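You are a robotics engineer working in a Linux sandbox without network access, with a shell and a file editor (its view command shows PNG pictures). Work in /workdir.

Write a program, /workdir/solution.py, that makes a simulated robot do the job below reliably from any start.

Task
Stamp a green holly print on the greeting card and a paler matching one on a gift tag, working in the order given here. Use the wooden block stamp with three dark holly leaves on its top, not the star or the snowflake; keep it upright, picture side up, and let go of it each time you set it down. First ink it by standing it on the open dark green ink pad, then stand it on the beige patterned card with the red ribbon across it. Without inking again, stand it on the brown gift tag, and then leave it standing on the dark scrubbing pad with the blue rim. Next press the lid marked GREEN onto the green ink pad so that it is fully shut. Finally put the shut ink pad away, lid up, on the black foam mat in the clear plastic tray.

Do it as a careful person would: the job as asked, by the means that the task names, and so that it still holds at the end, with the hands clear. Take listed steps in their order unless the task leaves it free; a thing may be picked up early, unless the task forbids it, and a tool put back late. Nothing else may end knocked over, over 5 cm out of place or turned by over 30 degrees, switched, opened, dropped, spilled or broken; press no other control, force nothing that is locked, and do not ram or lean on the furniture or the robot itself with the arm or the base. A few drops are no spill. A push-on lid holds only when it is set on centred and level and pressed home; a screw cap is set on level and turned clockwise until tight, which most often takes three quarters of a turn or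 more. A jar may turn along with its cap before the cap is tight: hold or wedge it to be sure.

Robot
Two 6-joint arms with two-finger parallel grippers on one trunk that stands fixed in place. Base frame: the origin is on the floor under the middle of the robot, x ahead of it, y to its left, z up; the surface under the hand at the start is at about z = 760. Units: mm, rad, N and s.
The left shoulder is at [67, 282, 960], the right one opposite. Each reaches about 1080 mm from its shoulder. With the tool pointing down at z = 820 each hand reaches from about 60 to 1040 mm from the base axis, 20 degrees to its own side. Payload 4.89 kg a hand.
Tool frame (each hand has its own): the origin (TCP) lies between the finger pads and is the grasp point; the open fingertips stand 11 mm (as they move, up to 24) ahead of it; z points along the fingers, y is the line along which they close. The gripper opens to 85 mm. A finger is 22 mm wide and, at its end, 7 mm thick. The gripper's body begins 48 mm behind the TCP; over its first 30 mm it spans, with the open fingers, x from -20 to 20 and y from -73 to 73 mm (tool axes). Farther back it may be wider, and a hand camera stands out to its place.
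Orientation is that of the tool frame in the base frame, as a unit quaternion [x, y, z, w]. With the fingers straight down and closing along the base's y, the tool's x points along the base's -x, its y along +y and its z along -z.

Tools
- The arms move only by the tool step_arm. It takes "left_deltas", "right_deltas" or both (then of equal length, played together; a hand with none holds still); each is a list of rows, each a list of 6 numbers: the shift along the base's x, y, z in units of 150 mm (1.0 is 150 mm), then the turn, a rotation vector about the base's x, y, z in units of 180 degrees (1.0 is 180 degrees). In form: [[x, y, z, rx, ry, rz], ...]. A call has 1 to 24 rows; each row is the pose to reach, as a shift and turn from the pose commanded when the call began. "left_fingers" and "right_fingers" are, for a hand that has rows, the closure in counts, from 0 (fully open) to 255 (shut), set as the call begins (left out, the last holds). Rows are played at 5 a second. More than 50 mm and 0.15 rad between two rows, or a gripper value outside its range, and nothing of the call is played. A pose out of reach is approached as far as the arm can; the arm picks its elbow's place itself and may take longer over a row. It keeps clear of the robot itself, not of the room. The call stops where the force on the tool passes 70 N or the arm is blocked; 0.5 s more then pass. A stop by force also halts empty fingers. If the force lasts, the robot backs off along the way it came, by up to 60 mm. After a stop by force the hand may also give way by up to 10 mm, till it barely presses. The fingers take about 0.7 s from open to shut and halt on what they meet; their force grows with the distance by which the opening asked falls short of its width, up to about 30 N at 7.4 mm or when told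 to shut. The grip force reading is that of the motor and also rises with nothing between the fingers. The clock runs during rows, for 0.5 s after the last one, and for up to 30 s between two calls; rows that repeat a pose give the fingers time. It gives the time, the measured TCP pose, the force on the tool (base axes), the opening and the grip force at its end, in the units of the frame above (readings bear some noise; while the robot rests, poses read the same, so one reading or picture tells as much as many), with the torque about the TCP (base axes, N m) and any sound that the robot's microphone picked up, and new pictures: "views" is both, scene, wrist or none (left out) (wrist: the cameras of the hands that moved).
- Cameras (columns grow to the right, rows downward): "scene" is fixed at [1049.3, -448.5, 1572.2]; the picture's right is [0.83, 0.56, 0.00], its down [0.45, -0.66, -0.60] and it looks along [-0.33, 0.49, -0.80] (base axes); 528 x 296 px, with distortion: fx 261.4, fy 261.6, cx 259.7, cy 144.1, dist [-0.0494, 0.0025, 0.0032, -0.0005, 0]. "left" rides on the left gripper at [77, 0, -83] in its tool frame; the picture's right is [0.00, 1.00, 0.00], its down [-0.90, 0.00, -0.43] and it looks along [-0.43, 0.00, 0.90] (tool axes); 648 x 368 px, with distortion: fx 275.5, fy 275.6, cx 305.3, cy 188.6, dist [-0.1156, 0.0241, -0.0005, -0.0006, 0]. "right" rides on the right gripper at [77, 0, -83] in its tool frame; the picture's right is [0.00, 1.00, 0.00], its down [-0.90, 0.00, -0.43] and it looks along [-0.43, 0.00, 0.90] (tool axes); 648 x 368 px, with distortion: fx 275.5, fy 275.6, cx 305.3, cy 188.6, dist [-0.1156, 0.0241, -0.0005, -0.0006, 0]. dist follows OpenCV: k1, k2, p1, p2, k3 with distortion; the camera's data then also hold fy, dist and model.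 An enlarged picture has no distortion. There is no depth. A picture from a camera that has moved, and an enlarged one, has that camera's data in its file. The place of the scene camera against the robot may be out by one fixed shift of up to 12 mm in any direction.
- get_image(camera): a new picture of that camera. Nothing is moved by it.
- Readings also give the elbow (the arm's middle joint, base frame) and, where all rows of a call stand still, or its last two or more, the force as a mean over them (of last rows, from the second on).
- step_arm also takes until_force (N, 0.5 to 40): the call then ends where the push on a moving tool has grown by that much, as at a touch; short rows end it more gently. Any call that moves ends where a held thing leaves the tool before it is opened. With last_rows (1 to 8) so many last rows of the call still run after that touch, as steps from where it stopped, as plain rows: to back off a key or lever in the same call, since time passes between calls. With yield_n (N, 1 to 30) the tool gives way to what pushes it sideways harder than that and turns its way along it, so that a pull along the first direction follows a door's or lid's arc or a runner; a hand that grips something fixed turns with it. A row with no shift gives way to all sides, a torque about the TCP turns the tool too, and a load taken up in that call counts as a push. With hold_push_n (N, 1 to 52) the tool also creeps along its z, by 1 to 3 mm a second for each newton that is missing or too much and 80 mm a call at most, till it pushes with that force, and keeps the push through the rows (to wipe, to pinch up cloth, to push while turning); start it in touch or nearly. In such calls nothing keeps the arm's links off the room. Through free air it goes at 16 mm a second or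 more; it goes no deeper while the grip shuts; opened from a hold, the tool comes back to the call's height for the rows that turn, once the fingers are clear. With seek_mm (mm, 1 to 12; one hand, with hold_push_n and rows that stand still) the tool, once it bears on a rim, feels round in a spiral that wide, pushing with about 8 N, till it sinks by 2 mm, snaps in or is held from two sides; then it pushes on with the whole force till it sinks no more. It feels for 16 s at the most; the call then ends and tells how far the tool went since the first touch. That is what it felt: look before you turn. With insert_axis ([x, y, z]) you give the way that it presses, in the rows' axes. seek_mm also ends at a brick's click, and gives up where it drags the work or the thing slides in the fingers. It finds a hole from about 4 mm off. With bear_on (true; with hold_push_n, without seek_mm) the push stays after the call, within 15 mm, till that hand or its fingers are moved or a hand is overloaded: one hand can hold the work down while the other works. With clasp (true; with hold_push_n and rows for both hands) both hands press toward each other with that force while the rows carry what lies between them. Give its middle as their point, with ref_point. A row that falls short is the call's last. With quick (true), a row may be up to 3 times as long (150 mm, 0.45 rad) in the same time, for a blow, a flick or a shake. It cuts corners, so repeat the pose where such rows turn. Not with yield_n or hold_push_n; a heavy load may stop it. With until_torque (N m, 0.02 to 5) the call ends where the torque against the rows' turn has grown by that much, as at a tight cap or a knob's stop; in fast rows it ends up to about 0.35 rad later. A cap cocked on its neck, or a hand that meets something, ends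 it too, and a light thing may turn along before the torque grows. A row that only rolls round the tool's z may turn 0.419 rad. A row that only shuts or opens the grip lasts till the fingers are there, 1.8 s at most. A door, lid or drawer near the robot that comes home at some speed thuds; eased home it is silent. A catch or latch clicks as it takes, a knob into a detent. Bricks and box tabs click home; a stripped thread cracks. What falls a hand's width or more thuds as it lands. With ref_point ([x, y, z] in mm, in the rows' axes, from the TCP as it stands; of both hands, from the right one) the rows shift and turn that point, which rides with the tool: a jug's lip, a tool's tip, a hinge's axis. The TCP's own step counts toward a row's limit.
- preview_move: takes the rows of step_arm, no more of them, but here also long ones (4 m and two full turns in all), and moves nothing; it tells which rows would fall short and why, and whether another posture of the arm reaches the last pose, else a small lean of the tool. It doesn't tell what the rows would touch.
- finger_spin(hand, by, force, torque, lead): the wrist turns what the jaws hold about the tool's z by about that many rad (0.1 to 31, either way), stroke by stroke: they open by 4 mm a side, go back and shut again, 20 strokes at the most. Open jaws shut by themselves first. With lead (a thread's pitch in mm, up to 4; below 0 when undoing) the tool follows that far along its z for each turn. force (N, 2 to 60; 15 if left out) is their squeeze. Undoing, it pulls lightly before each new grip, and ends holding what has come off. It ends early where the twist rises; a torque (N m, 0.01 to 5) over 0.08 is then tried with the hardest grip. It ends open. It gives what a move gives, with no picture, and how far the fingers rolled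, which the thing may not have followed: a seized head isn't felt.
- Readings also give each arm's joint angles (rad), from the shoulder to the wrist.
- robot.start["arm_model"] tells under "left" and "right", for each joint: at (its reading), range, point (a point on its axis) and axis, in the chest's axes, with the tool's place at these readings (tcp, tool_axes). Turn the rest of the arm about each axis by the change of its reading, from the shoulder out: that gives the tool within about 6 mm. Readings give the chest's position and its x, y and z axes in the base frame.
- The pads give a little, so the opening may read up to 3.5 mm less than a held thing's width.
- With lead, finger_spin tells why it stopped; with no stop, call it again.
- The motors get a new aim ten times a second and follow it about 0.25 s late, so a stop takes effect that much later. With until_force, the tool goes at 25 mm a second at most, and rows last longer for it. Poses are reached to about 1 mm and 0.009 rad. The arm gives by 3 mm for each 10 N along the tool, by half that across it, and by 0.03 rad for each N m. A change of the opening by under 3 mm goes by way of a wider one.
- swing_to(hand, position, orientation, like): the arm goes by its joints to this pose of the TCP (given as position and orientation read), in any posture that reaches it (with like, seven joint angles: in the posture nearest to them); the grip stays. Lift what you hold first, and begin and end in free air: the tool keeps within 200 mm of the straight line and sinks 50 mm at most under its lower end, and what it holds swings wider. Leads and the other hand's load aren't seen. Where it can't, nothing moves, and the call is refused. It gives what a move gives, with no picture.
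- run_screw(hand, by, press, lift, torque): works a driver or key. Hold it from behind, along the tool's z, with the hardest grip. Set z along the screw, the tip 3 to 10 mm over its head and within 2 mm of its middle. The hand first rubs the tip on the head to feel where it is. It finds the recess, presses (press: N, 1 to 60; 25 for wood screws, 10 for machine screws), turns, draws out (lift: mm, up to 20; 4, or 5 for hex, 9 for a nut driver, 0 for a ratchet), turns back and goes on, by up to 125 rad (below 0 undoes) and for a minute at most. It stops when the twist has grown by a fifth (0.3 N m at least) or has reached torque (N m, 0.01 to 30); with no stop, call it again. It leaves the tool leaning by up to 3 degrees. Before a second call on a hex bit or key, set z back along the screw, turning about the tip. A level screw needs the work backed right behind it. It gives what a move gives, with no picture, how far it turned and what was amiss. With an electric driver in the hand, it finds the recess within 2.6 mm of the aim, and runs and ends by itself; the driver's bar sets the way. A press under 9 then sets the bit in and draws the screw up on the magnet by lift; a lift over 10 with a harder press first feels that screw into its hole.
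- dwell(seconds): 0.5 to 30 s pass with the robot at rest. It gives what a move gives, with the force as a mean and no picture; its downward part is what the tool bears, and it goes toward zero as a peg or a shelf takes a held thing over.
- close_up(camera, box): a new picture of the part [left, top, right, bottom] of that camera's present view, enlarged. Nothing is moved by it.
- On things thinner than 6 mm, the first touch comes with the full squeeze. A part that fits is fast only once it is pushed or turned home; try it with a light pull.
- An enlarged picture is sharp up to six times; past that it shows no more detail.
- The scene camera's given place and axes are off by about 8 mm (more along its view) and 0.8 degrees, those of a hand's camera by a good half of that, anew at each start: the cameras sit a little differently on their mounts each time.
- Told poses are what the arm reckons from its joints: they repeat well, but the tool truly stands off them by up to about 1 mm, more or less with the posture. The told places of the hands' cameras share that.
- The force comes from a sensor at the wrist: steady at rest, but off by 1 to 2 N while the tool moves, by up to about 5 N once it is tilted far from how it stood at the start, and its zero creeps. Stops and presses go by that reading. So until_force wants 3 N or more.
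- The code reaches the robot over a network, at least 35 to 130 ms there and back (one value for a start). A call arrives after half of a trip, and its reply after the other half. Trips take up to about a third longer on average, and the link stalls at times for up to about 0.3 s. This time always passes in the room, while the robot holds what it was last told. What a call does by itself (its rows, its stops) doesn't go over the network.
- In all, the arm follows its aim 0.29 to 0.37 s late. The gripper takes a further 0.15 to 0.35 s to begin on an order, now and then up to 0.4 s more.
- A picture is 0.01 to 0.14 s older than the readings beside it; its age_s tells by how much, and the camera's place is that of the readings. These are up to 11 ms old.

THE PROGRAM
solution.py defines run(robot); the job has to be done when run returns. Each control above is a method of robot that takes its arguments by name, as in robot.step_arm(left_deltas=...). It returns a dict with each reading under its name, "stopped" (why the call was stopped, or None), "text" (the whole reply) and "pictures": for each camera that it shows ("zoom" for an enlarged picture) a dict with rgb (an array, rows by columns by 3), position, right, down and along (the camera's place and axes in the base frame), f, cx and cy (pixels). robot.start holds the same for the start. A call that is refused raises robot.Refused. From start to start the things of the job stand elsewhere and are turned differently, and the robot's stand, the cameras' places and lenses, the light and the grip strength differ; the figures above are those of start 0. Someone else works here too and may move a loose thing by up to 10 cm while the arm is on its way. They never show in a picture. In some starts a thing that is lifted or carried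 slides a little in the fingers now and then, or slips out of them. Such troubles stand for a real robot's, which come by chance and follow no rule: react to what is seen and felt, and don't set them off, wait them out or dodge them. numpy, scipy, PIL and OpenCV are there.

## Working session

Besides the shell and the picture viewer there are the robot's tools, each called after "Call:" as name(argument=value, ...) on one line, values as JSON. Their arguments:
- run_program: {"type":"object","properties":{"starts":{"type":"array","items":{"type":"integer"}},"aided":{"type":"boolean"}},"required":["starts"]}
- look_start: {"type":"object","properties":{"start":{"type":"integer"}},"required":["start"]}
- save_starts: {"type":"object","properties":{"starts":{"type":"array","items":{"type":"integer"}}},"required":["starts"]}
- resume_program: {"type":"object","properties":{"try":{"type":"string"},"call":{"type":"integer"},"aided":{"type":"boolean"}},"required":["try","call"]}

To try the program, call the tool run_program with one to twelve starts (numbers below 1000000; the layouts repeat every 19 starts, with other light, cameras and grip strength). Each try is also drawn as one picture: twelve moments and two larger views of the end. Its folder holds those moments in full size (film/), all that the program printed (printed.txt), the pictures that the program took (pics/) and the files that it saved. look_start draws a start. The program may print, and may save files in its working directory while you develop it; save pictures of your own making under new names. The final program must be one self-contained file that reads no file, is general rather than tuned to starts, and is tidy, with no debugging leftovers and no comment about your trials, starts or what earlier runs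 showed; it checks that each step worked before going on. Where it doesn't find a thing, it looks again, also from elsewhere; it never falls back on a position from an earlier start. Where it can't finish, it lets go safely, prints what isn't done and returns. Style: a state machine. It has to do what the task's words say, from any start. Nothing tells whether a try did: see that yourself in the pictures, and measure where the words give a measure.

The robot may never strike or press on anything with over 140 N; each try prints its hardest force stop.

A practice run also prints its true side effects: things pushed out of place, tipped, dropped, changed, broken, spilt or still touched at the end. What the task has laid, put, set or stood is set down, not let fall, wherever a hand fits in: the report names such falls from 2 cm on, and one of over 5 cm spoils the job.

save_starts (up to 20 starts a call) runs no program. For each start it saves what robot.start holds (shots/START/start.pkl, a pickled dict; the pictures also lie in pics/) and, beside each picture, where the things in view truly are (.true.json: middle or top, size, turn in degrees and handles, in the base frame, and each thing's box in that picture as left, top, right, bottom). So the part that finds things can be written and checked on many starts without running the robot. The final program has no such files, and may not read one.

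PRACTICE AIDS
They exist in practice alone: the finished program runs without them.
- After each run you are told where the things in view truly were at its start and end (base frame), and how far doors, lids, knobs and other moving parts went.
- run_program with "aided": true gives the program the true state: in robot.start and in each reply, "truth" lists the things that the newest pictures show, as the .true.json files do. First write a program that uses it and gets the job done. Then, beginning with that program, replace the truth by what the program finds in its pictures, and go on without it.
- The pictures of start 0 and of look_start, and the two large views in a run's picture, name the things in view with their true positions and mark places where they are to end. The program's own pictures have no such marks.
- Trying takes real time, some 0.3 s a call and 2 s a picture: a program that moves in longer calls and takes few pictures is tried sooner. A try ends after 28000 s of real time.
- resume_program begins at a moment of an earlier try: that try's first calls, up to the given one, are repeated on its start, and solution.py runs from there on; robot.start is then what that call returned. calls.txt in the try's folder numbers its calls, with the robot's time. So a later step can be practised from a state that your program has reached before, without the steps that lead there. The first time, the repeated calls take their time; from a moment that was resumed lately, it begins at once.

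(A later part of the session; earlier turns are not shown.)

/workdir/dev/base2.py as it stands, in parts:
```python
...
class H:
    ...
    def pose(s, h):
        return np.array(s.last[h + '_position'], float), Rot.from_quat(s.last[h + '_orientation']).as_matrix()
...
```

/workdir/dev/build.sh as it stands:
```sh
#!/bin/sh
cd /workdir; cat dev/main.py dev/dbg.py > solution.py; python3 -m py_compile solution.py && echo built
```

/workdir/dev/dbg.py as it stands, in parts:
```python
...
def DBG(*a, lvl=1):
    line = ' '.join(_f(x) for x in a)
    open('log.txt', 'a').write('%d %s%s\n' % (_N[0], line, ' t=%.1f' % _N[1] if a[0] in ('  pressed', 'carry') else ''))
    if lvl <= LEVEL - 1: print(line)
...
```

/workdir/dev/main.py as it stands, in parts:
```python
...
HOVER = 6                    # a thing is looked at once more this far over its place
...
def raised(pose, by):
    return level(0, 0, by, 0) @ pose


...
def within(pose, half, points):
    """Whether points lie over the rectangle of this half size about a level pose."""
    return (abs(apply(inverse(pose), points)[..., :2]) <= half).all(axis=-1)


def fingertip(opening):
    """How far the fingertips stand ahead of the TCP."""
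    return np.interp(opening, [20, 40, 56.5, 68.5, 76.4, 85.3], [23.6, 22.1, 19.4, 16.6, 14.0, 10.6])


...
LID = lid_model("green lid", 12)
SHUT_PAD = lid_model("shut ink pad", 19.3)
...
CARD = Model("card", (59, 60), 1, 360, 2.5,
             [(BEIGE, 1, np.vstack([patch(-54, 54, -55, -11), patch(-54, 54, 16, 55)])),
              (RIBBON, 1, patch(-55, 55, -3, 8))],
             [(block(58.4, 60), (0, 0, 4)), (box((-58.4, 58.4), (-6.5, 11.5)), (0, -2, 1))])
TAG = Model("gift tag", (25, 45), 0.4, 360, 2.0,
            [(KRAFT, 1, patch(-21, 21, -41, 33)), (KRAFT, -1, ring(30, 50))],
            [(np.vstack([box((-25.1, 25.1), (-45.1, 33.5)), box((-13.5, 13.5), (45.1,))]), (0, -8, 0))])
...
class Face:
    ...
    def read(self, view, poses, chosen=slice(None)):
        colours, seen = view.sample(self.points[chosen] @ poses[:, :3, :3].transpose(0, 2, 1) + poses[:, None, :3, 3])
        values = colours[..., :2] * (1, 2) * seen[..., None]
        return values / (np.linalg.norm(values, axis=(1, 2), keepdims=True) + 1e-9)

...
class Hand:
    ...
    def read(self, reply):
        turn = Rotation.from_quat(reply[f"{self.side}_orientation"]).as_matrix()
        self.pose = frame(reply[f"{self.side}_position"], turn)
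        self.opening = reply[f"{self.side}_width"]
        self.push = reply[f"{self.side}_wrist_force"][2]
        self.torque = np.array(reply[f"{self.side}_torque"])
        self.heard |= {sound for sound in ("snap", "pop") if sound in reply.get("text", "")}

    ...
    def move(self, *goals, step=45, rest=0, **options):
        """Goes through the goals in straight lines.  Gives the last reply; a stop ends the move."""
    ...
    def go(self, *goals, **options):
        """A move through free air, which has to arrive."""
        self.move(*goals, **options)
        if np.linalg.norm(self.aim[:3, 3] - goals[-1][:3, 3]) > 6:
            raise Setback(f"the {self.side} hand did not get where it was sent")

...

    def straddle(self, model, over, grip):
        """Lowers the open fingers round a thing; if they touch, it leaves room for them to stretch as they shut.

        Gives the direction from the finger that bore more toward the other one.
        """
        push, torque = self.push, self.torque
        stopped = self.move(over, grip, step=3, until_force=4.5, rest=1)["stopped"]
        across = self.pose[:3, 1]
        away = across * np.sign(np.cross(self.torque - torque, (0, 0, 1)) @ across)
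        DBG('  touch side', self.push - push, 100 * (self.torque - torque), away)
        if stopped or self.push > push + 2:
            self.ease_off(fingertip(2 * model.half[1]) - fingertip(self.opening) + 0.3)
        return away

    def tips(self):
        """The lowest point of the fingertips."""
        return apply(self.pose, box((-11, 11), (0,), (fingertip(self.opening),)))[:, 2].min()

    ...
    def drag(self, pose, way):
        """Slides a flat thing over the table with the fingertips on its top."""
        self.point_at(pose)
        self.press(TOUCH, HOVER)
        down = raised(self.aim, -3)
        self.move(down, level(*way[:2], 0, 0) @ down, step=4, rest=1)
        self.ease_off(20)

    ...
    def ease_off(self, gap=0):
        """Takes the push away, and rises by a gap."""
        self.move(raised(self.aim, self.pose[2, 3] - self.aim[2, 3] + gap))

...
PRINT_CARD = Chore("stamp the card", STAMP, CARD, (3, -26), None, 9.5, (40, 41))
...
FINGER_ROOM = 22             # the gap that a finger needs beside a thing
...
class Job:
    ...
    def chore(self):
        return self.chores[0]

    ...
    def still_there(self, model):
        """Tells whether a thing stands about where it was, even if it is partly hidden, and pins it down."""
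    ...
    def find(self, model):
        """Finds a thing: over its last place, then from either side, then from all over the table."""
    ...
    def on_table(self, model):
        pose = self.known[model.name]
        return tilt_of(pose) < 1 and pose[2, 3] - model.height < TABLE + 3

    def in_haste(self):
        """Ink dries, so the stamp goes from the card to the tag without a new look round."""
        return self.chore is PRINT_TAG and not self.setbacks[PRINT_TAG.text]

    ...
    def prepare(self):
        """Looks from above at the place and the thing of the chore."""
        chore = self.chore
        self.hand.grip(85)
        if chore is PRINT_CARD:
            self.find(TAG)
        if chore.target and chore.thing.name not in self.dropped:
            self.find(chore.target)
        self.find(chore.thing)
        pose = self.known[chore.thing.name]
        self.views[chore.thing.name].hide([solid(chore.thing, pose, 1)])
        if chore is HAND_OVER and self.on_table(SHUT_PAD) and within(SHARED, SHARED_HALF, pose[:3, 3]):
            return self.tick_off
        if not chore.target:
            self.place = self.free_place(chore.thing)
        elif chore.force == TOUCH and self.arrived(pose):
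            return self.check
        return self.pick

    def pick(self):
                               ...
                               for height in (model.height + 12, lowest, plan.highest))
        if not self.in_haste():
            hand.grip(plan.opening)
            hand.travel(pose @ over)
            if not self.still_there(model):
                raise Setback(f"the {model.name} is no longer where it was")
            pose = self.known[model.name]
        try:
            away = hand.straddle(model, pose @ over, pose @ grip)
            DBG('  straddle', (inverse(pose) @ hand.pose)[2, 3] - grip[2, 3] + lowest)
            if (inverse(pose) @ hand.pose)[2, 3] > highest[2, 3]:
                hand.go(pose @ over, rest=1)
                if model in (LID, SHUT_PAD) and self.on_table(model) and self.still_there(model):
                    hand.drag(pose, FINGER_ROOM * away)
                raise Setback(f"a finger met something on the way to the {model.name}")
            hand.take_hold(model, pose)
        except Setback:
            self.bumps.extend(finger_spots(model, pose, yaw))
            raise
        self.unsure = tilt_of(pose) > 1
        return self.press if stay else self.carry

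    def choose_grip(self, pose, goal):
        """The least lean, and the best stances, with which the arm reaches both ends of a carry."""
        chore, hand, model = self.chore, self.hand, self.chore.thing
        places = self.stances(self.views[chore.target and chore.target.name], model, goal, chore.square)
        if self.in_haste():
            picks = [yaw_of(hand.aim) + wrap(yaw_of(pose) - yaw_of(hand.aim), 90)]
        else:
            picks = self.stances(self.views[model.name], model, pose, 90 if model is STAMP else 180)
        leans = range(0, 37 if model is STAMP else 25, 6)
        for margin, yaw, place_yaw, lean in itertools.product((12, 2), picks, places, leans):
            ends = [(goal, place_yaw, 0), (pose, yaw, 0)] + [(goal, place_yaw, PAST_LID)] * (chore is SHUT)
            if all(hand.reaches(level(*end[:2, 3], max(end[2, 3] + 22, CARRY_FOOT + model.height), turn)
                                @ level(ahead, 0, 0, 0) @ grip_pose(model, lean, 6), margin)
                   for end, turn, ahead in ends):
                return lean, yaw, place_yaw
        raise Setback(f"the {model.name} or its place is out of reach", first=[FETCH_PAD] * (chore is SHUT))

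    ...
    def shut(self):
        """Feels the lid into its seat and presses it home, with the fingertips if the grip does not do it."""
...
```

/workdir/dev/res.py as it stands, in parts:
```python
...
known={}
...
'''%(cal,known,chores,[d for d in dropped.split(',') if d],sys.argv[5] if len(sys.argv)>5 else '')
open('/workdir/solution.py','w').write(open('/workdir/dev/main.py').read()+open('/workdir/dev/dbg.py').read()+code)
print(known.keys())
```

```bash
cd /workdir; grep -v "azimuth\|lean?\|^[0-9]*     \. " runs/043_start57/log.txt | cut -c1-150 | sed -n 14,120p
```

```text
38   still ink pad [-0.14 0.36 0.00] q 0.85 shown 0.31 tilt 0.00 err [-0.51 0.51] 0.4
38 set_down press the lid onto the ink pad
41   slide [0.00 0.17 0.08] like 0.98 err [0.22 -0.07 -0.46] tilt 0.4 true 0
41 shut press the lid onto the ink pad
43   touch early 1.32 err [-0.75 0.72] -0.3
44   snap set() 1.32
46 check press the lid onto the ink pad
48   still shut ink pad [0.09 -1.94 -0.10] q 0.53 shown 1.00 tilt 0.00 err [0.34 -1.22] 0.6
48 tick_off press the lid onto the ink pad
48 begin bring the shut ink pad within reach of both hands
48 prepare bring the shut ink pad within reach of both hands
55   spot shut ink pad [954.8 213.3 779.3] -89.24 q 0.94 shown 1.00 dz 1.18 tilt 0.00 err [0.80 0.34] 0.8
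59   free [603.0 183.0 760.0] 80.32
59 pick bring the shut ink pad within reach of both hands
65 bring the shut ink pad within reach of both hands lean 12 yaws -89.24 -22.04
70   still shut ink pad [-0.65 -1.43 -0.07] q 0.77 shown 1.00 tilt 0.00 err [0.16 -1.09] 0.7
71   touch side 0.20 [-2.00 0.00 2.00] [1.00 0.01 0.00]
71   straddle 7.96
74   hold shut ink pad q 0.52 vs centred [-1.41 0.13 -0.34] err [-0.00 -2.53] 1.0
76 carry bring the shut ink pad within reach of both hands t=117.8
78   slide [0.01 0.17 0.05] like 0.99 err [0.08 -0.90 39.1] tilt 0.2 true 0
81   slide [0.04 0.22 0.06] like 0.95 err [-351.7 -29.7 39.1] tilt 0.1 true 0
81 set_down bring the shut ink pad within reach of both hands
84   slide [0.08 0.18 0.07] like 0.96 err [-351.6 -29.8 7.16] tilt 0.1 true 0
84 press bring the shut ink pad within reach of both hands
86   pressed bring the shut ink pad within reach of both hands early -5.60 tilt 0.08 t=129.9
86 !! Setback: the lid has come off the ink pad
86 recover bring the shut ink pad within reach of both hands
87 reopen bring the shut ink pad within reach of both hands
92 begin lay the lid on a free piece of table
92 prepare lay the lid on a free piece of table
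97   spot green lid [602.5 183.9 772.0] -22.39 q 0.83 shown 1.00 dz -0.00 tilt 0.00 err [-0.50 -0.08] -0.4
101   free [519.0 93.0 760.0] 80.32
101 pick lay the lid on a free piece of table
103 lay the lid on a free piece of table lean 0 yaws -22.39 -34.18
108   still green lid [-0.03 -0.16 -0.05] q 0.85 shown 1.00 tilt 0.00 err [-0.53 -0.24] -0.4
109   touch side 0.80 [-4.00 -5.00 -1.00] [0.38 0.92 0.00]
110   straddle 0.08
113   hold green lid q 0.88 vs centred [-0.52 0.24 0.13] err [-0.07 0.52] -0.6
115 carry lay the lid on a free piece of table t=159.7
117   slide [0.01 0.17 0.05] like 0.99 err [-0.09 0.62 -0.17] tilt 0.1 true 0
120   slide [0.01 0.19 0.02] like 0.98 err [0.08 -0.47 -0.69] tilt 0.2 true 0
120 set_down lay the lid on a free piece of table
123   slide [0.01 0.19 0.02] like 0.98 err [0.08 -0.47 0.01] tilt 0.2 true 0
123 press lay the lid on a free piece of table
124   pressed lay the lid on a free piece of table early 0.30 tilt 0.22 t=169.0
126 check lay the lid on a free piece of table
128   still green lid [-0.90 0.33 0.15] q 0.80 shown 1.00 tilt 0.00 err [-0.20 0.27] -0.2
128 tick_off lay the lid on a free piece of table
128 begin press the lid onto the ink pad
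128 prepare press the lid onto the ink pad
136   spot ink pad [954.0 213.2 775.5] 90.41 q 0.83 shown 1.00 dz -0.15 tilt 0.00 err [-0.95 0.21] 0.4
140   spot green lid [519.0 92.2 772.0] -34.18 q 0.83 shown 1.00 dz 0.04 tilt 0.00 err [-0.04 0.22] -0.2
140 pick press the lid onto the ink pad
148 press the lid onto the ink pad lean 18 yaws -34.18 -89.59
152   still green lid [-0.07 -0.16 0.01] q 0.92 shown 1.00 tilt 0.00 err [-0.11 0.06] -0.2
153   touch side 0.40 [-8.00 -4.00 -3.00] [0.56 0.83 0.00]
154   straddle 0.00
157   hold green lid q 0.80 vs centred [-0.29 0.19 -0.08] err [0.37 0.22] -0.2
159 carry press the lid onto the ink pad t=195.6
161   slide [0.05 0.14 0.00] like 0.98 err [0.16 0.12 0.25] tilt 0.0 true 0
164   slide [0.01 0.30 0.21] like 0.95 err [-0.33 0.09 -0.58] tilt 0.1 true 0
168   still ink pad [0.20 0.73 0.11] q 0.72 shown 0.29 tilt 0.00 err [-0.76 0.94] 0.5
168 set_down press the lid onto the ink pad
171   slide [0.03 0.29 0.24] like 0.95 err [0.27 0.02 0.03] tilt 0.1 true 0
171 shut press the lid onto the ink pad
174   touch early 1.41 err [-0.39 -0.11] -0.4
175   snap {'snap'} 0.11
177 check press the lid onto the ink pad
179   still shut ink pad [-0.64 -0.04 0.12] q 0.60 shown 1.00 tilt 0.00 err [-0.03 -0.15] 0.8
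179 tick_off press the lid onto the ink pad
179 begin bring the shut ink pad within reach of both hands
179 prepare bring the shut ink pad within reach of both hands
186   spot shut ink pad [954.2 213.9 779.3] -89.30 q 0.95 shown 1.00 dz -0.31 tilt 0.00 err [0.22 -0.11] 0.7
190   free [603.0 183.0 760.0] 80.32
190 pick bring the shut ink pad within reach of both hands
196 bring the shut ink pad within reach of both hands lean 12 yaws -89.30 -22.04
201   still shut ink pad [-0.19 -0.06 0.08] q 0.87 shown 1.00 tilt 0.00 err [0.04 -0.17] 0.8
202   touch side 0.50 [2.00 -2.00 3.00] [-1.00 -0.01 0.00]
202   straddle 7.46
205   hold shut ink pad q 0.62 vs centred [-0.38 0.14 -0.03] err [-0.74 -0.54] 0.5
207 carry bring the shut ink pad within reach of both hands t=243.8
209   slide [0.00 0.18 -0.01] like 0.99 err [-0.65 -0.28 1.57] tilt 0.1 true 0
212   slide [0.05 0.18 -0.06] like 0.95 err [0.11 0.19 2.16] tilt 0.0 true 0
212 set_down bring the shut ink pad within reach of both hands
215   slide [0.05 0.19 -0.09] like 0.95 err [0.08 0.40 1.55] tilt 0.1 true 0
215 press bring the shut ink pad within reach of both hands
216   pressed bring the shut ink pad within reach of both hands early 0.50 tilt 0.09 t=254.3
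218 check bring the shut ink pad within reach of both hands
220   still shut ink pad [0.08 0.11 -0.02] q 0.88 shown 1.00 tilt 0.00 err [0.40 0.30] 0.8
220 tick_off bring the shut ink pad within reach of both hands
220 begin put the ink pad on the foam mat
222 survey put the ink pad on the foam mat
241 mount [0.12 -3.52 -8.00 -0.16 0.20 -0.29] [('shut ', 2, 0.85, 'err [-0.20 0.32] 0.7'), ('foam ', 1, 0.73, 'err [-0.67 0.04] -0.3'), ('card', 2, 0.
241 prepare put the ink pad on the foam mat
245   spot foam mat [904.7 -234.5 776.0] 166.69 q 0.83 shown 1.00 dz -0.82 tilt 0.00 err [-0.35 0.49] -0.3
249   spot shut ink pad [603.5 181.9 779.3] -22.32 q 0.81 shown 1.00 dz -0.14 tilt 0.00 err [-0.46 -0.10] 0.7
249 pick put the ink pad on the foam mat
251 put the ink pad on the foam mat lean 0 yaws -22.32 -13.31
255   still shut ink pad [0.32 0.47 -0.03] q 0.81 shown 1.00 tilt 0.00 err [-0.14 0.37] 0.6
256   touch side -0.10 [12.00 5.00 1.00] [-0.38 -0.93 0.00]
256   straddle 7.88
259   hold shut ink pad q 0.88 vs centred [-0.17 0.34 0.34] err [-0.71 -0.03] 0.5
261 carry put the ink pad on the foam mat t=316.2
263   slide [0.08 0.12 0.08] like 0.97 err [-0.80 -0.01 1.63] tilt 0.1 true 0
266   slide [0.00 0.22 -0.02] like 0.96 err [0.45 1.30 1.44] tilt 0.4 true 0
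268   still foam mat [-0.61 -0.42 -0.96] q 0.76 shown 0.14 tilt 0.00 err [-0.96 0.08] -1.3
```

```bash
cd /workdir; python3 - <<'E'
p='dev/main.py'; s=open(p).read()
def rep(a,b,n=1):
    global s
    assert s.count(a)==n,(a,s.count(a))
    s=s.replace(a,b)
a=s.index('    def straddle(self'); b=s.index('    def tips(self')
s=s[:a]+'''    def straddle(self, model, over, grip):
        """Lowers the open fingers round a thing; if they touch, it leaves room for them to stretch as they shut."""
        free = self.push
        if self.move(over, grip, step=3, until_force=4.5, rest=1)["stopped"] or self.push > free + 2:
            self.ease_off(fingertip(2 * model.half[1]) - fingertip(self.opening) + 0.3)

    def free_side(self):
        """Bears lightly on what one open finger has met, and gives the way from that finger toward the other."""
        torque, across = self.torque, self.pose[:3, 1]
        self.move(raised(self.aim, -HOVER), step=2, rest=1)
        DBG('  touch side', self.push, 100 * (self.torque - torque))
        return across * np.sign(np.cross(self.torque - torque, (0, 0, 1)) @ across)

'''+s[b:]
rep("away = hand.straddle(model","hand.straddle(model")
rep('''                hand.go(pose @ over, rest=1)
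                if model in (LID, SHUT_PAD) and self.on_table(model) and self.still_there(model):
                    hand.drag(pose, FINGER_ROOM * away)
''','''                self.make_room(model, pose @ over)
''')
rep('''    def choose_grip(self''','''    def make_room(self, model, over):
        """Slides the lid or the shut pad away from what a finger has met beside it."""
        hand = self.hand
        if model in (LID, SHUT_PAD) and self.on_table(model):
            away = hand.free_side()
            hand.go(over, rest=1)
            if self.still_there(model):
                hand.drag(self.known[model.name], FINGER_ROOM * away)

    def choose_grip(self''')
open(p,'w').write(s)
E
python3 dev/res.py 034_start57 29 'SHUT,HAND_OVER,PUT_AWAY' '' 'job.chores=[SHUT]; job.run(); misplace(job,SHUT_PAD,(740+66.5*0.9877,215-66.5*0.1564,-99),8); job.chores=[HAND_OVER]'
```

```text
dict_keys(['holly stamp', 'green lid', 'ink pad', 'card', 'gift tag', 'scrubbing pad'])
```

Call:
resume_program(try="034_start57", call=29, aided=true)

```text
start 57: the program ran to its end; ended at 160 s after 111 calls; force stops 0; side effects: none; picture: runs/044_start57/film.png
truly, at the start (base frame, mm): holly stamp middle [638.0, 332.0, 772.0], turned -83.0 degrees; green ink pad middle [955.0, 214.0, 768.0], turned -90.0 degrees; acetate card front middle [945.0, -32.0, 761.0], turned -137.0 degrees; kraft gift tag middle [755.0, 89.0, 760.0], turned -88.0 degrees; stamp scrubbing pad middle [651.0, 35.0, 767.0], turned 100.0 degrees; black foam stamping mat middle [905.0, -235.0, 770.0], turned -103.0 degrees; felt ink blender middle [632.0, 400.0, 793.0], turned -90.0 degrees; square stamp block middle [740.0, 215.0, 766.0], turned -99.0 degrees; scalloped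 stamp block middle [480.0, -100.0, 772.0], turned -90.0 degrees; star stamp middle [500.0, 300.0, 772.0], turned -90.0 degrees; cream gift tag middle [635.0, -90.0, 760.0], turned 7.0 degrees; stamping platform lid middle [780.0, 440.0, 780.0], turned to -0.2 degrees (shut 0.0, open 115.0); greeting cling stamp middle [775.0, 440.0, 775.0], turned -90.0 degrees; snowflake stamp middle [500.0, 400.0, 772.0], turned -90.0 degrees; stamping platform middle [780.0, 440.0, 772.0], turned -90.0 degrees; eraser middle [630.0, 490.0, 766.0], turned -70.0 degrees
truly, at the end (base frame, mm): holly stamp middle [638.0, 332.0, 772.0], turned -83.0 degrees; green ink pad middle [604.0, 182.0, 768.0], turned -22.0 degrees; acetate card front middle [945.0, -32.0, 761.0], turned -137.0 degrees; kraft gift tag middle [755.0, 89.0, 760.0], turned -88.0 degrees; stamp scrubbing pad middle [651.0, 35.0, 767.0], turned 100.0 degrees; black foam stamping mat middle [905.0, -235.0, 770.0], turned -103.0 degrees; green ink pad lid middle [604.0, 182.0, 773.0], turned -22.0 degrees; square stamp block middle [741.0, 215.0, 766.0], turned -99.0 degrees; star stamp middle [500.0, 300.0, 772.0], turned -90.0 degrees; felt ink blender middle [632.0, 400.0, 793.0], turned -90.0 degrees; snowflake stamp middle [500.0, 400.0, 772.0], turned -90.0 degrees; white foam tape roll middle [450.0, -500.0, 766.0], turned -90.0 degrees; cream gift tag middle [635.0, -90.0, 760.0], turned 7.0 degrees; white card blank middle [653.0, -335.0, 760.0], turned 1.0 degrees; gem sticker sheet middle [785.0, -38.0, 760.0], turned -72.0 degrees; gold border sticker middle [803.0, -34.0, 761.0], turned -72.0 degrees
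truly, parts that move: stamping platform lid turns from 0 (shut) to 115 (open) degrees: -0.2 at the start, -0.2 to -0.2 on the way, -0.2 at the end; heat tool switch slides from 0 (shut) to 8 (open) mm: 0 at the start, 0 to 0 on the way, 0 at the end; stamp cleaner pump slides from 0 (shut) to 6 (open) mm: -0 at the start, -0 to -0 on the way, -0 at the end
```

```bash
cd /workdir; grep -v "azimuth\|lean?\|^[0-9]*     \. " runs/044_start57/log.txt | cut -c1-150 | tail -32
```

```text
41   slide [0.02 0.15 0.13] like 0.98 err [0.01 0.24 -0.06] tilt 0.4 true 0
41 shut press the lid onto the ink pad
43   touch early 1.50 err [-0.17 0.64] 0.5
44   snap {'snap'} 0.30
46 check press the lid onto the ink pad
48   still shut ink pad [0.07 -0.62 -0.12] q 0.61 shown 1.00 tilt 0.00 err [-0.10 0.02] 0.3
48 tick_off press the lid onto the ink pad
48 begin []
48 finish []
58   spot shut ink pad [954.9 213.4 779.3] -89.64 q 0.95 shown 1.00 dz -0.12 tilt 0.00 err [-0.15 0.36] 0.4
64   hold shut ink pad q 0.87 vs centred [-0.44 -0.03 0.03] err [-0.44 -0.08] 0.4
71 begin bring the shut ink pad within reach of both hands
71 prepare bring the shut ink pad within reach of both hands
76   spot shut ink pad [806.2 204.4 779.3] -98.94 q 0.85 shown 1.00 dz -0.10 tilt 0.00 err [-0.75 0.44] 0.1
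80   free [603.0 183.0 760.0] 80.32
80 pick bring the shut ink pad within reach of both hands
82 bring the shut ink pad within reach of both hands lean 0 yaws -98.94 -22.04
87   still shut ink pad [0.18 -0.18 -0.03] q 0.92 shown 1.00 tilt 0.00 err [-0.57 0.27] 0.0
89   straddle 11.58
92   hold shut ink pad q 0.90 vs centred [-0.12 0.16 -0.05] err [-0.26 0.09] -0.0
94 carry bring the shut ink pad within reach of both hands t=144.0
96   slide [0.01 0.19 0.02] like 0.99 err [-0.28 0.11 1.75] tilt 0.3 true 0
99   slide [-0.01 0.21 0.04] like 0.98 err [-0.41 -0.20 1.44] tilt 0.1 true 0
99 set_down bring the shut ink pad within reach of both hands
102   slide [-0.01 0.22 0.02] like 0.98 err [0.00 0.59 1.53] tilt 0.1 true 0
102 press bring the shut ink pad within reach of both hands
103   pressed bring the shut ink pad within reach of both hands early 0.30 tilt 0.12 t=154.1
105 check bring the shut ink pad within reach of both hands
107   still shut ink pad [0.03 -0.20 -0.11] q 0.81 shown 1.00 tilt 0.00 err [-0.48 -0.12] -0.2
107 tick_off bring the shut ink pad within reach of both hands
107 begin []
107 finish []
```

```bash
cd /workdir; for d in runs/02[5-9]* runs/03[0-4]*; do [ -f $d/log.txt ] && { n=$(grep -c "!!" $d/log.txt); [ $n -gt 0 ] && echo "$(basename $d): $(grep '!!' $d/log.txt | sed 's/^[0-9]* !! //; s/Setback: //' | sort | uniq -c | tr -s ' ' | tr '\n' ';' | cut -c1-260)"; }; done; ls -d runs/02[5-9]* runs/03[0-4]* | wc -l
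```

```text
026_start10:  1 the holly stamp is no longer where it was;
026_start11:  1 the green lid slipped out of the fingers;
026_start41:  1 the shut ink pad slipped out of the fingers;
026_start44:  3 the lid came down on the rim of the ink pad;
032_start36:  1 Not done: press the lid onto the ink pad; 1 Not done: put the ink pad on the foam mat; 7 a finger met something on the way to the green lid; 1 the green lid slipped out of the fingers; 1 the ink pad slipped out of the fingers;
032_start44:  1 the lid came down on the rim of the ink pad;
032_start58:  1 the holly stamp is no longer where it was;
032_start61:  1 Not done: press the lid onto the ink pad; 1 Not done: put the ink pad on the foam mat; 7 a finger met something on the way to the green lid; 5 the fingers did not close on the ink pad; 1 the green lid slipped out of the fingers; 2 the ink pad slipped out of
034_start36:  1 the holly stamp is no longer where it was;
034_start61:  1 the shut ink pad slipped out of the fingers;
32
```

```bash
cd /workdir; python3 dev/res.py 034_start57 29 'INK,PRINT_CARD,PRINT_TAG,SCRUB' '' 'S=View.print_strength; n=[]; View.print_strength=lambda s,p:(n.append(1),S(s,p) if len(n) not in (1,3) else 0.0)[1]'
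```

```text
dict_keys(['holly stamp', 'green lid', 'ink pad', 'card', 'gift tag', 'scrubbing pad'])
```

Call:
resume_program(try="034_start57", call=29, aided=true)

```text
start 57: the program ran to its end; ended at 546 s after 477 calls; force stops 0; side effects: none; picture: runs/045_start57/film.png
truly, at the start (base frame, mm): holly stamp middle [638.0, 332.0, 772.0], turned -83.0 degrees; green ink pad middle [955.0, 214.0, 768.0], turned -90.0 degrees; acetate card front middle [945.0, -32.0, 761.0], turned -137.0 degrees; kraft gift tag middle [755.0, 89.0, 760.0], turned -88.0 degrees; stamp scrubbing pad middle [651.0, 35.0, 767.0], turned 100.0 degrees; black foam stamping mat middle [905.0, -235.0, 770.0], turned -103.0 degrees; felt ink blender middle [632.0, 400.0, 793.0], turned -90.0 degrees; square stamp block middle [740.0, 215.0, 766.0], turned -99.0 degrees; scalloped stamp block middle [480.0, -100.0, 772.0], turned -90.0 degrees; star stamp middle [500.0, 300.0, 772.0], turned -90.0 degrees; cream gift tag middle [635.0, -90.0, 760.0], turned 7.0 degrees; stamping platform lid middle [780.0, 440.0, 780.0], turned to -0.2 degrees (shut 0.0, open 115.0); greeting cling stamp middle [775.0, 440.0, 775.0], turned -90.0 degrees; snowflake stamp middle [500.0, 400.0, 772.0], turned -90.0 degrees; stamping platform middle [780.0, 440.0, 772.0], turned -90.0 degrees; eraser middle [630.0, 490.0, 766.0], turned -70.0 degrees
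truly, at the end (base frame, mm): holly stamp middle [755.0, 90.0, 773.0], turned 1.0 degrees; green ink pad middle [954.0, 216.0, 768.0], turned -89.0 degrees; acetate card front middle [947.0, -30.0, 761.0], turned -136.0 degrees; kraft gift tag middle [754.0, 91.0, 760.0], turned -86.0 degrees; stamp scrubbing pad middle [651.0, 35.0, 767.0], turned 100.0 degrees; black foam stamping mat middle [905.0, -235.0, 770.0], turned -103.0 degrees; square stamp block middle [740.0, 215.0, 766.0], turned -99.0 degrees; green ink pad lid middle [850.0, 210.0, 766.0], turned -90.0 degrees; white foam tape roll middle [450.0, -500.0, 766.0], turned -90.0 degrees; felt ink blender middle [632.0, 400.0, 793.0], turned -90.0 degrees; stamping platform lid middle [780.0, 440.0, 780.0], turned to -0.2 degrees (shut 0.0, open 115.0); greeting cling stamp middle [775.0, 440.0, 775.0], turned -90.0 degrees; stamping platform middle [780.0, 440.0, 772.0], turned -90.0 degrees; gold border sticker middle [803.0, -34.0, 761.0], turned -72.0 degrees; gem sticker sheet middle [785.0, -38.0, 760.0], turned -72.0 degrees; white card blank middle [653.0, -335.0, 760.0], turned 1.0 degrees
truly, parts that move: stamping platform lid turns from 0 (shut) to 115 (open) degrees: -0.2 at the start, -0.2 to -0.2 on the way, -0.2 at the end; heat tool switch slides from 0 (shut) to 8 (open) mm: 0 at the start, 0 to 0 on the way, 0 at the end; stamp cleaner pump slides from 0 (shut) to 6 (open) mm: -0 at the start, -0 to -0 on the way, -0 at the end
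Setback: no print shows on the card
Setback: no print shows on the gift tag
Setback: the gift tag is not to be seen
Setback: the gift tag is not to be seen
Setback: the gift tag is not to be seen
Setback: the gift tag is not to be seen
Setback: the gift tag is not to be seen
Setback: the gift tag is not to be seen
Setback: the gift tag is not to be seen
Not done: stamp the gift tag
Not done: stand the stamp on the scrubbing pad
```

```bash
cd /workdir; python3 - <<'E'
p='dev/main.py'; s=open(p).read()
def rep(a,b,n=1):
    global s
    assert s.count(a)==n,(a,s.count(a))
    s=s.replace(a,b)
rep('''        if chore is PRINT_CARD:
            self.find(TAG)
        if chore.target and chore.thing.name not in self.dropped:
            self.find(chore.target)
''','''        for target in (TAG, CARD) if chore is PRINT_CARD else (chore.target,):
            if target and not self.may_be_covered(target):
                self.find(target)
''')
rep('''    def in_haste(self):''','''    def may_be_covered(self, target):
        """Whether the thing of the chore may lie on a target that has been seen before."""
        name = self.chore.thing.name
        if target.name not in self.views or name not in self.known:
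            return False
        return name in self.dropped or within(self.known[target.name], target.half, self.known[name][:3, 3])

    def in_haste(self):''')
open(p,'w').write(s)
E
python3 dev/res.py 034_start57 29 'INK,PRINT_CARD,PRINT_TAG,SCRUB' '' 'S=View.print_strength; n=[]; View.print_strength=lambda s,p:(n.append(1),S(s,p) if len(n) not in (2,) else 0.0)[1]'
```

```text
dict_keys(['holly stamp', 'green lid', 'ink pad', 'card', 'gift tag', 'scrubbing pad'])
```

Call:
resume_program(try="034_start57", call=29, aided=true)

```text
start 57: the program ran to its end; ended at 266 s after 245 calls; force stops 0; side effects: none; picture: runs/046_start57/film.png
truly, at the start (base frame, mm): holly stamp middle [638.0, 332.0, 772.0], turned -83.0 degrees; green ink pad middle [955.0, 214.0, 768.0], turned -90.0 degrees; acetate card front middle [945.0, -32.0, 761.0], turned -137.0 degrees; kraft gift tag middle [755.0, 89.0, 760.0], turned -88.0 degrees; stamp scrubbing pad middle [651.0, 35.0, 767.0], turned 100.0 degrees; black foam stamping mat middle [905.0, -235.0, 770.0], turned -103.0 degrees; felt ink blender middle [632.0, 400.0, 793.0], turned -90.0 degrees; square stamp block middle [740.0, 215.0, 766.0], turned -99.0 degrees; scalloped stamp block middle [480.0, -100.0, 772.0], turned -90.0 degrees; star stamp middle [500.0, 300.0, 772.0], turned -90.0 degrees; cream gift tag middle [635.0, -90.0, 760.0], turned 7.0 degrees; stamping platform lid middle [780.0, 440.0, 780.0], turned to -0.2 degrees (shut 0.0, open 115.0); greeting cling stamp middle [775.0, 440.0, 775.0], turned -90.0 degrees; snowflake stamp middle [500.0, 400.0, 772.0], turned -90.0 degrees; stamping platform middle [780.0, 440.0, 772.0], turned -90.0 degrees; eraser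 middle [630.0, 490.0, 766.0], turned -70.0 degrees
truly, at the end (base frame, mm): holly stamp middle [651.0, 34.0, 787.0], turned 10.0 degrees; green ink pad middle [954.0, 216.0, 768.0], turned -89.0 degrees; acetate card front middle [945.0, -31.0, 761.0], turned -137.0 degrees; kraft gift tag middle [755.0, 88.0, 760.0], turned -85.0 degrees; stamp scrubbing pad middle [651.0, 35.0, 767.0], turned 100.0 degrees; black foam stamping mat middle [905.0, -235.0, 770.0], turned -103.0 degrees; cream gift tag middle [635.0, -90.0, 760.0], turned 7.0 degrees; gem sticker sheet middle [785.0, -38.0, 760.0], turned -72.0 degrees; gold border sticker middle [803.0, -34.0, 761.0], turned -72.0 degrees; square stamp block middle [740.0, 215.0, 766.0], turned -99.0 degrees; pearl sticker sheet middle [800.0, -108.0, 760.0], turned -100.0 degrees; scalloped stamp block middle [480.0, -100.0, 772.0], turned -90.0 degrees; white foam tape roll middle [450.0, -500.0, 766.0], turned -90.0 degrees; green ink pad lid middle [850.0, 210.0, 766.0], turned -90.0 degrees; white card blank middle [653.0, -335.0, 760.0], turned 1.0 degrees; scrap card sheet middle [946.0, 4.0, 760.0], turned -92.0 degrees
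truly, parts that move: stamping platform lid turns from 0 (shut) to 115 (open) degrees: -0.2 at the start, -0.2 to -0.2 on the way, -0.2 at the end
Setback: no print shows on the gift tag
```

```bash
cd /workdir; grep -v "azimuth\|lean?\|^[0-9]*     \. " runs/046_start57/log.txt | cut -c1-150 | grep "print\|bear\|!!\|pressed"
```

```text
37   bear 11.20
45   bear 10.30
55   bear 11.40
56   pressed ink the stamp early 0.31 tilt 0.34 t=110.2
108   bear 9.10
109   pressed stamp the card early 0.60 tilt 0.23 t=147.9
129   print stamp the card 49.37
139   bear 12.10
140   pressed stamp the gift tag early 0.31 tilt 0.23 t=170.1
170   print stamp the gift tag 0.00
174 !! Setback: no print shows on the gift tag
197   bear 12.70
198   pressed stamp the gift tag early 0.20 tilt 0.23 t=227.2
228   print stamp the gift tag 25.50
237   pressed stand the stamp on the scrubbing pad early 0.00 tilt 0.27 t=259.8
```

```bash
cd /workdir; sh dev/build.sh
```

```text
built
```

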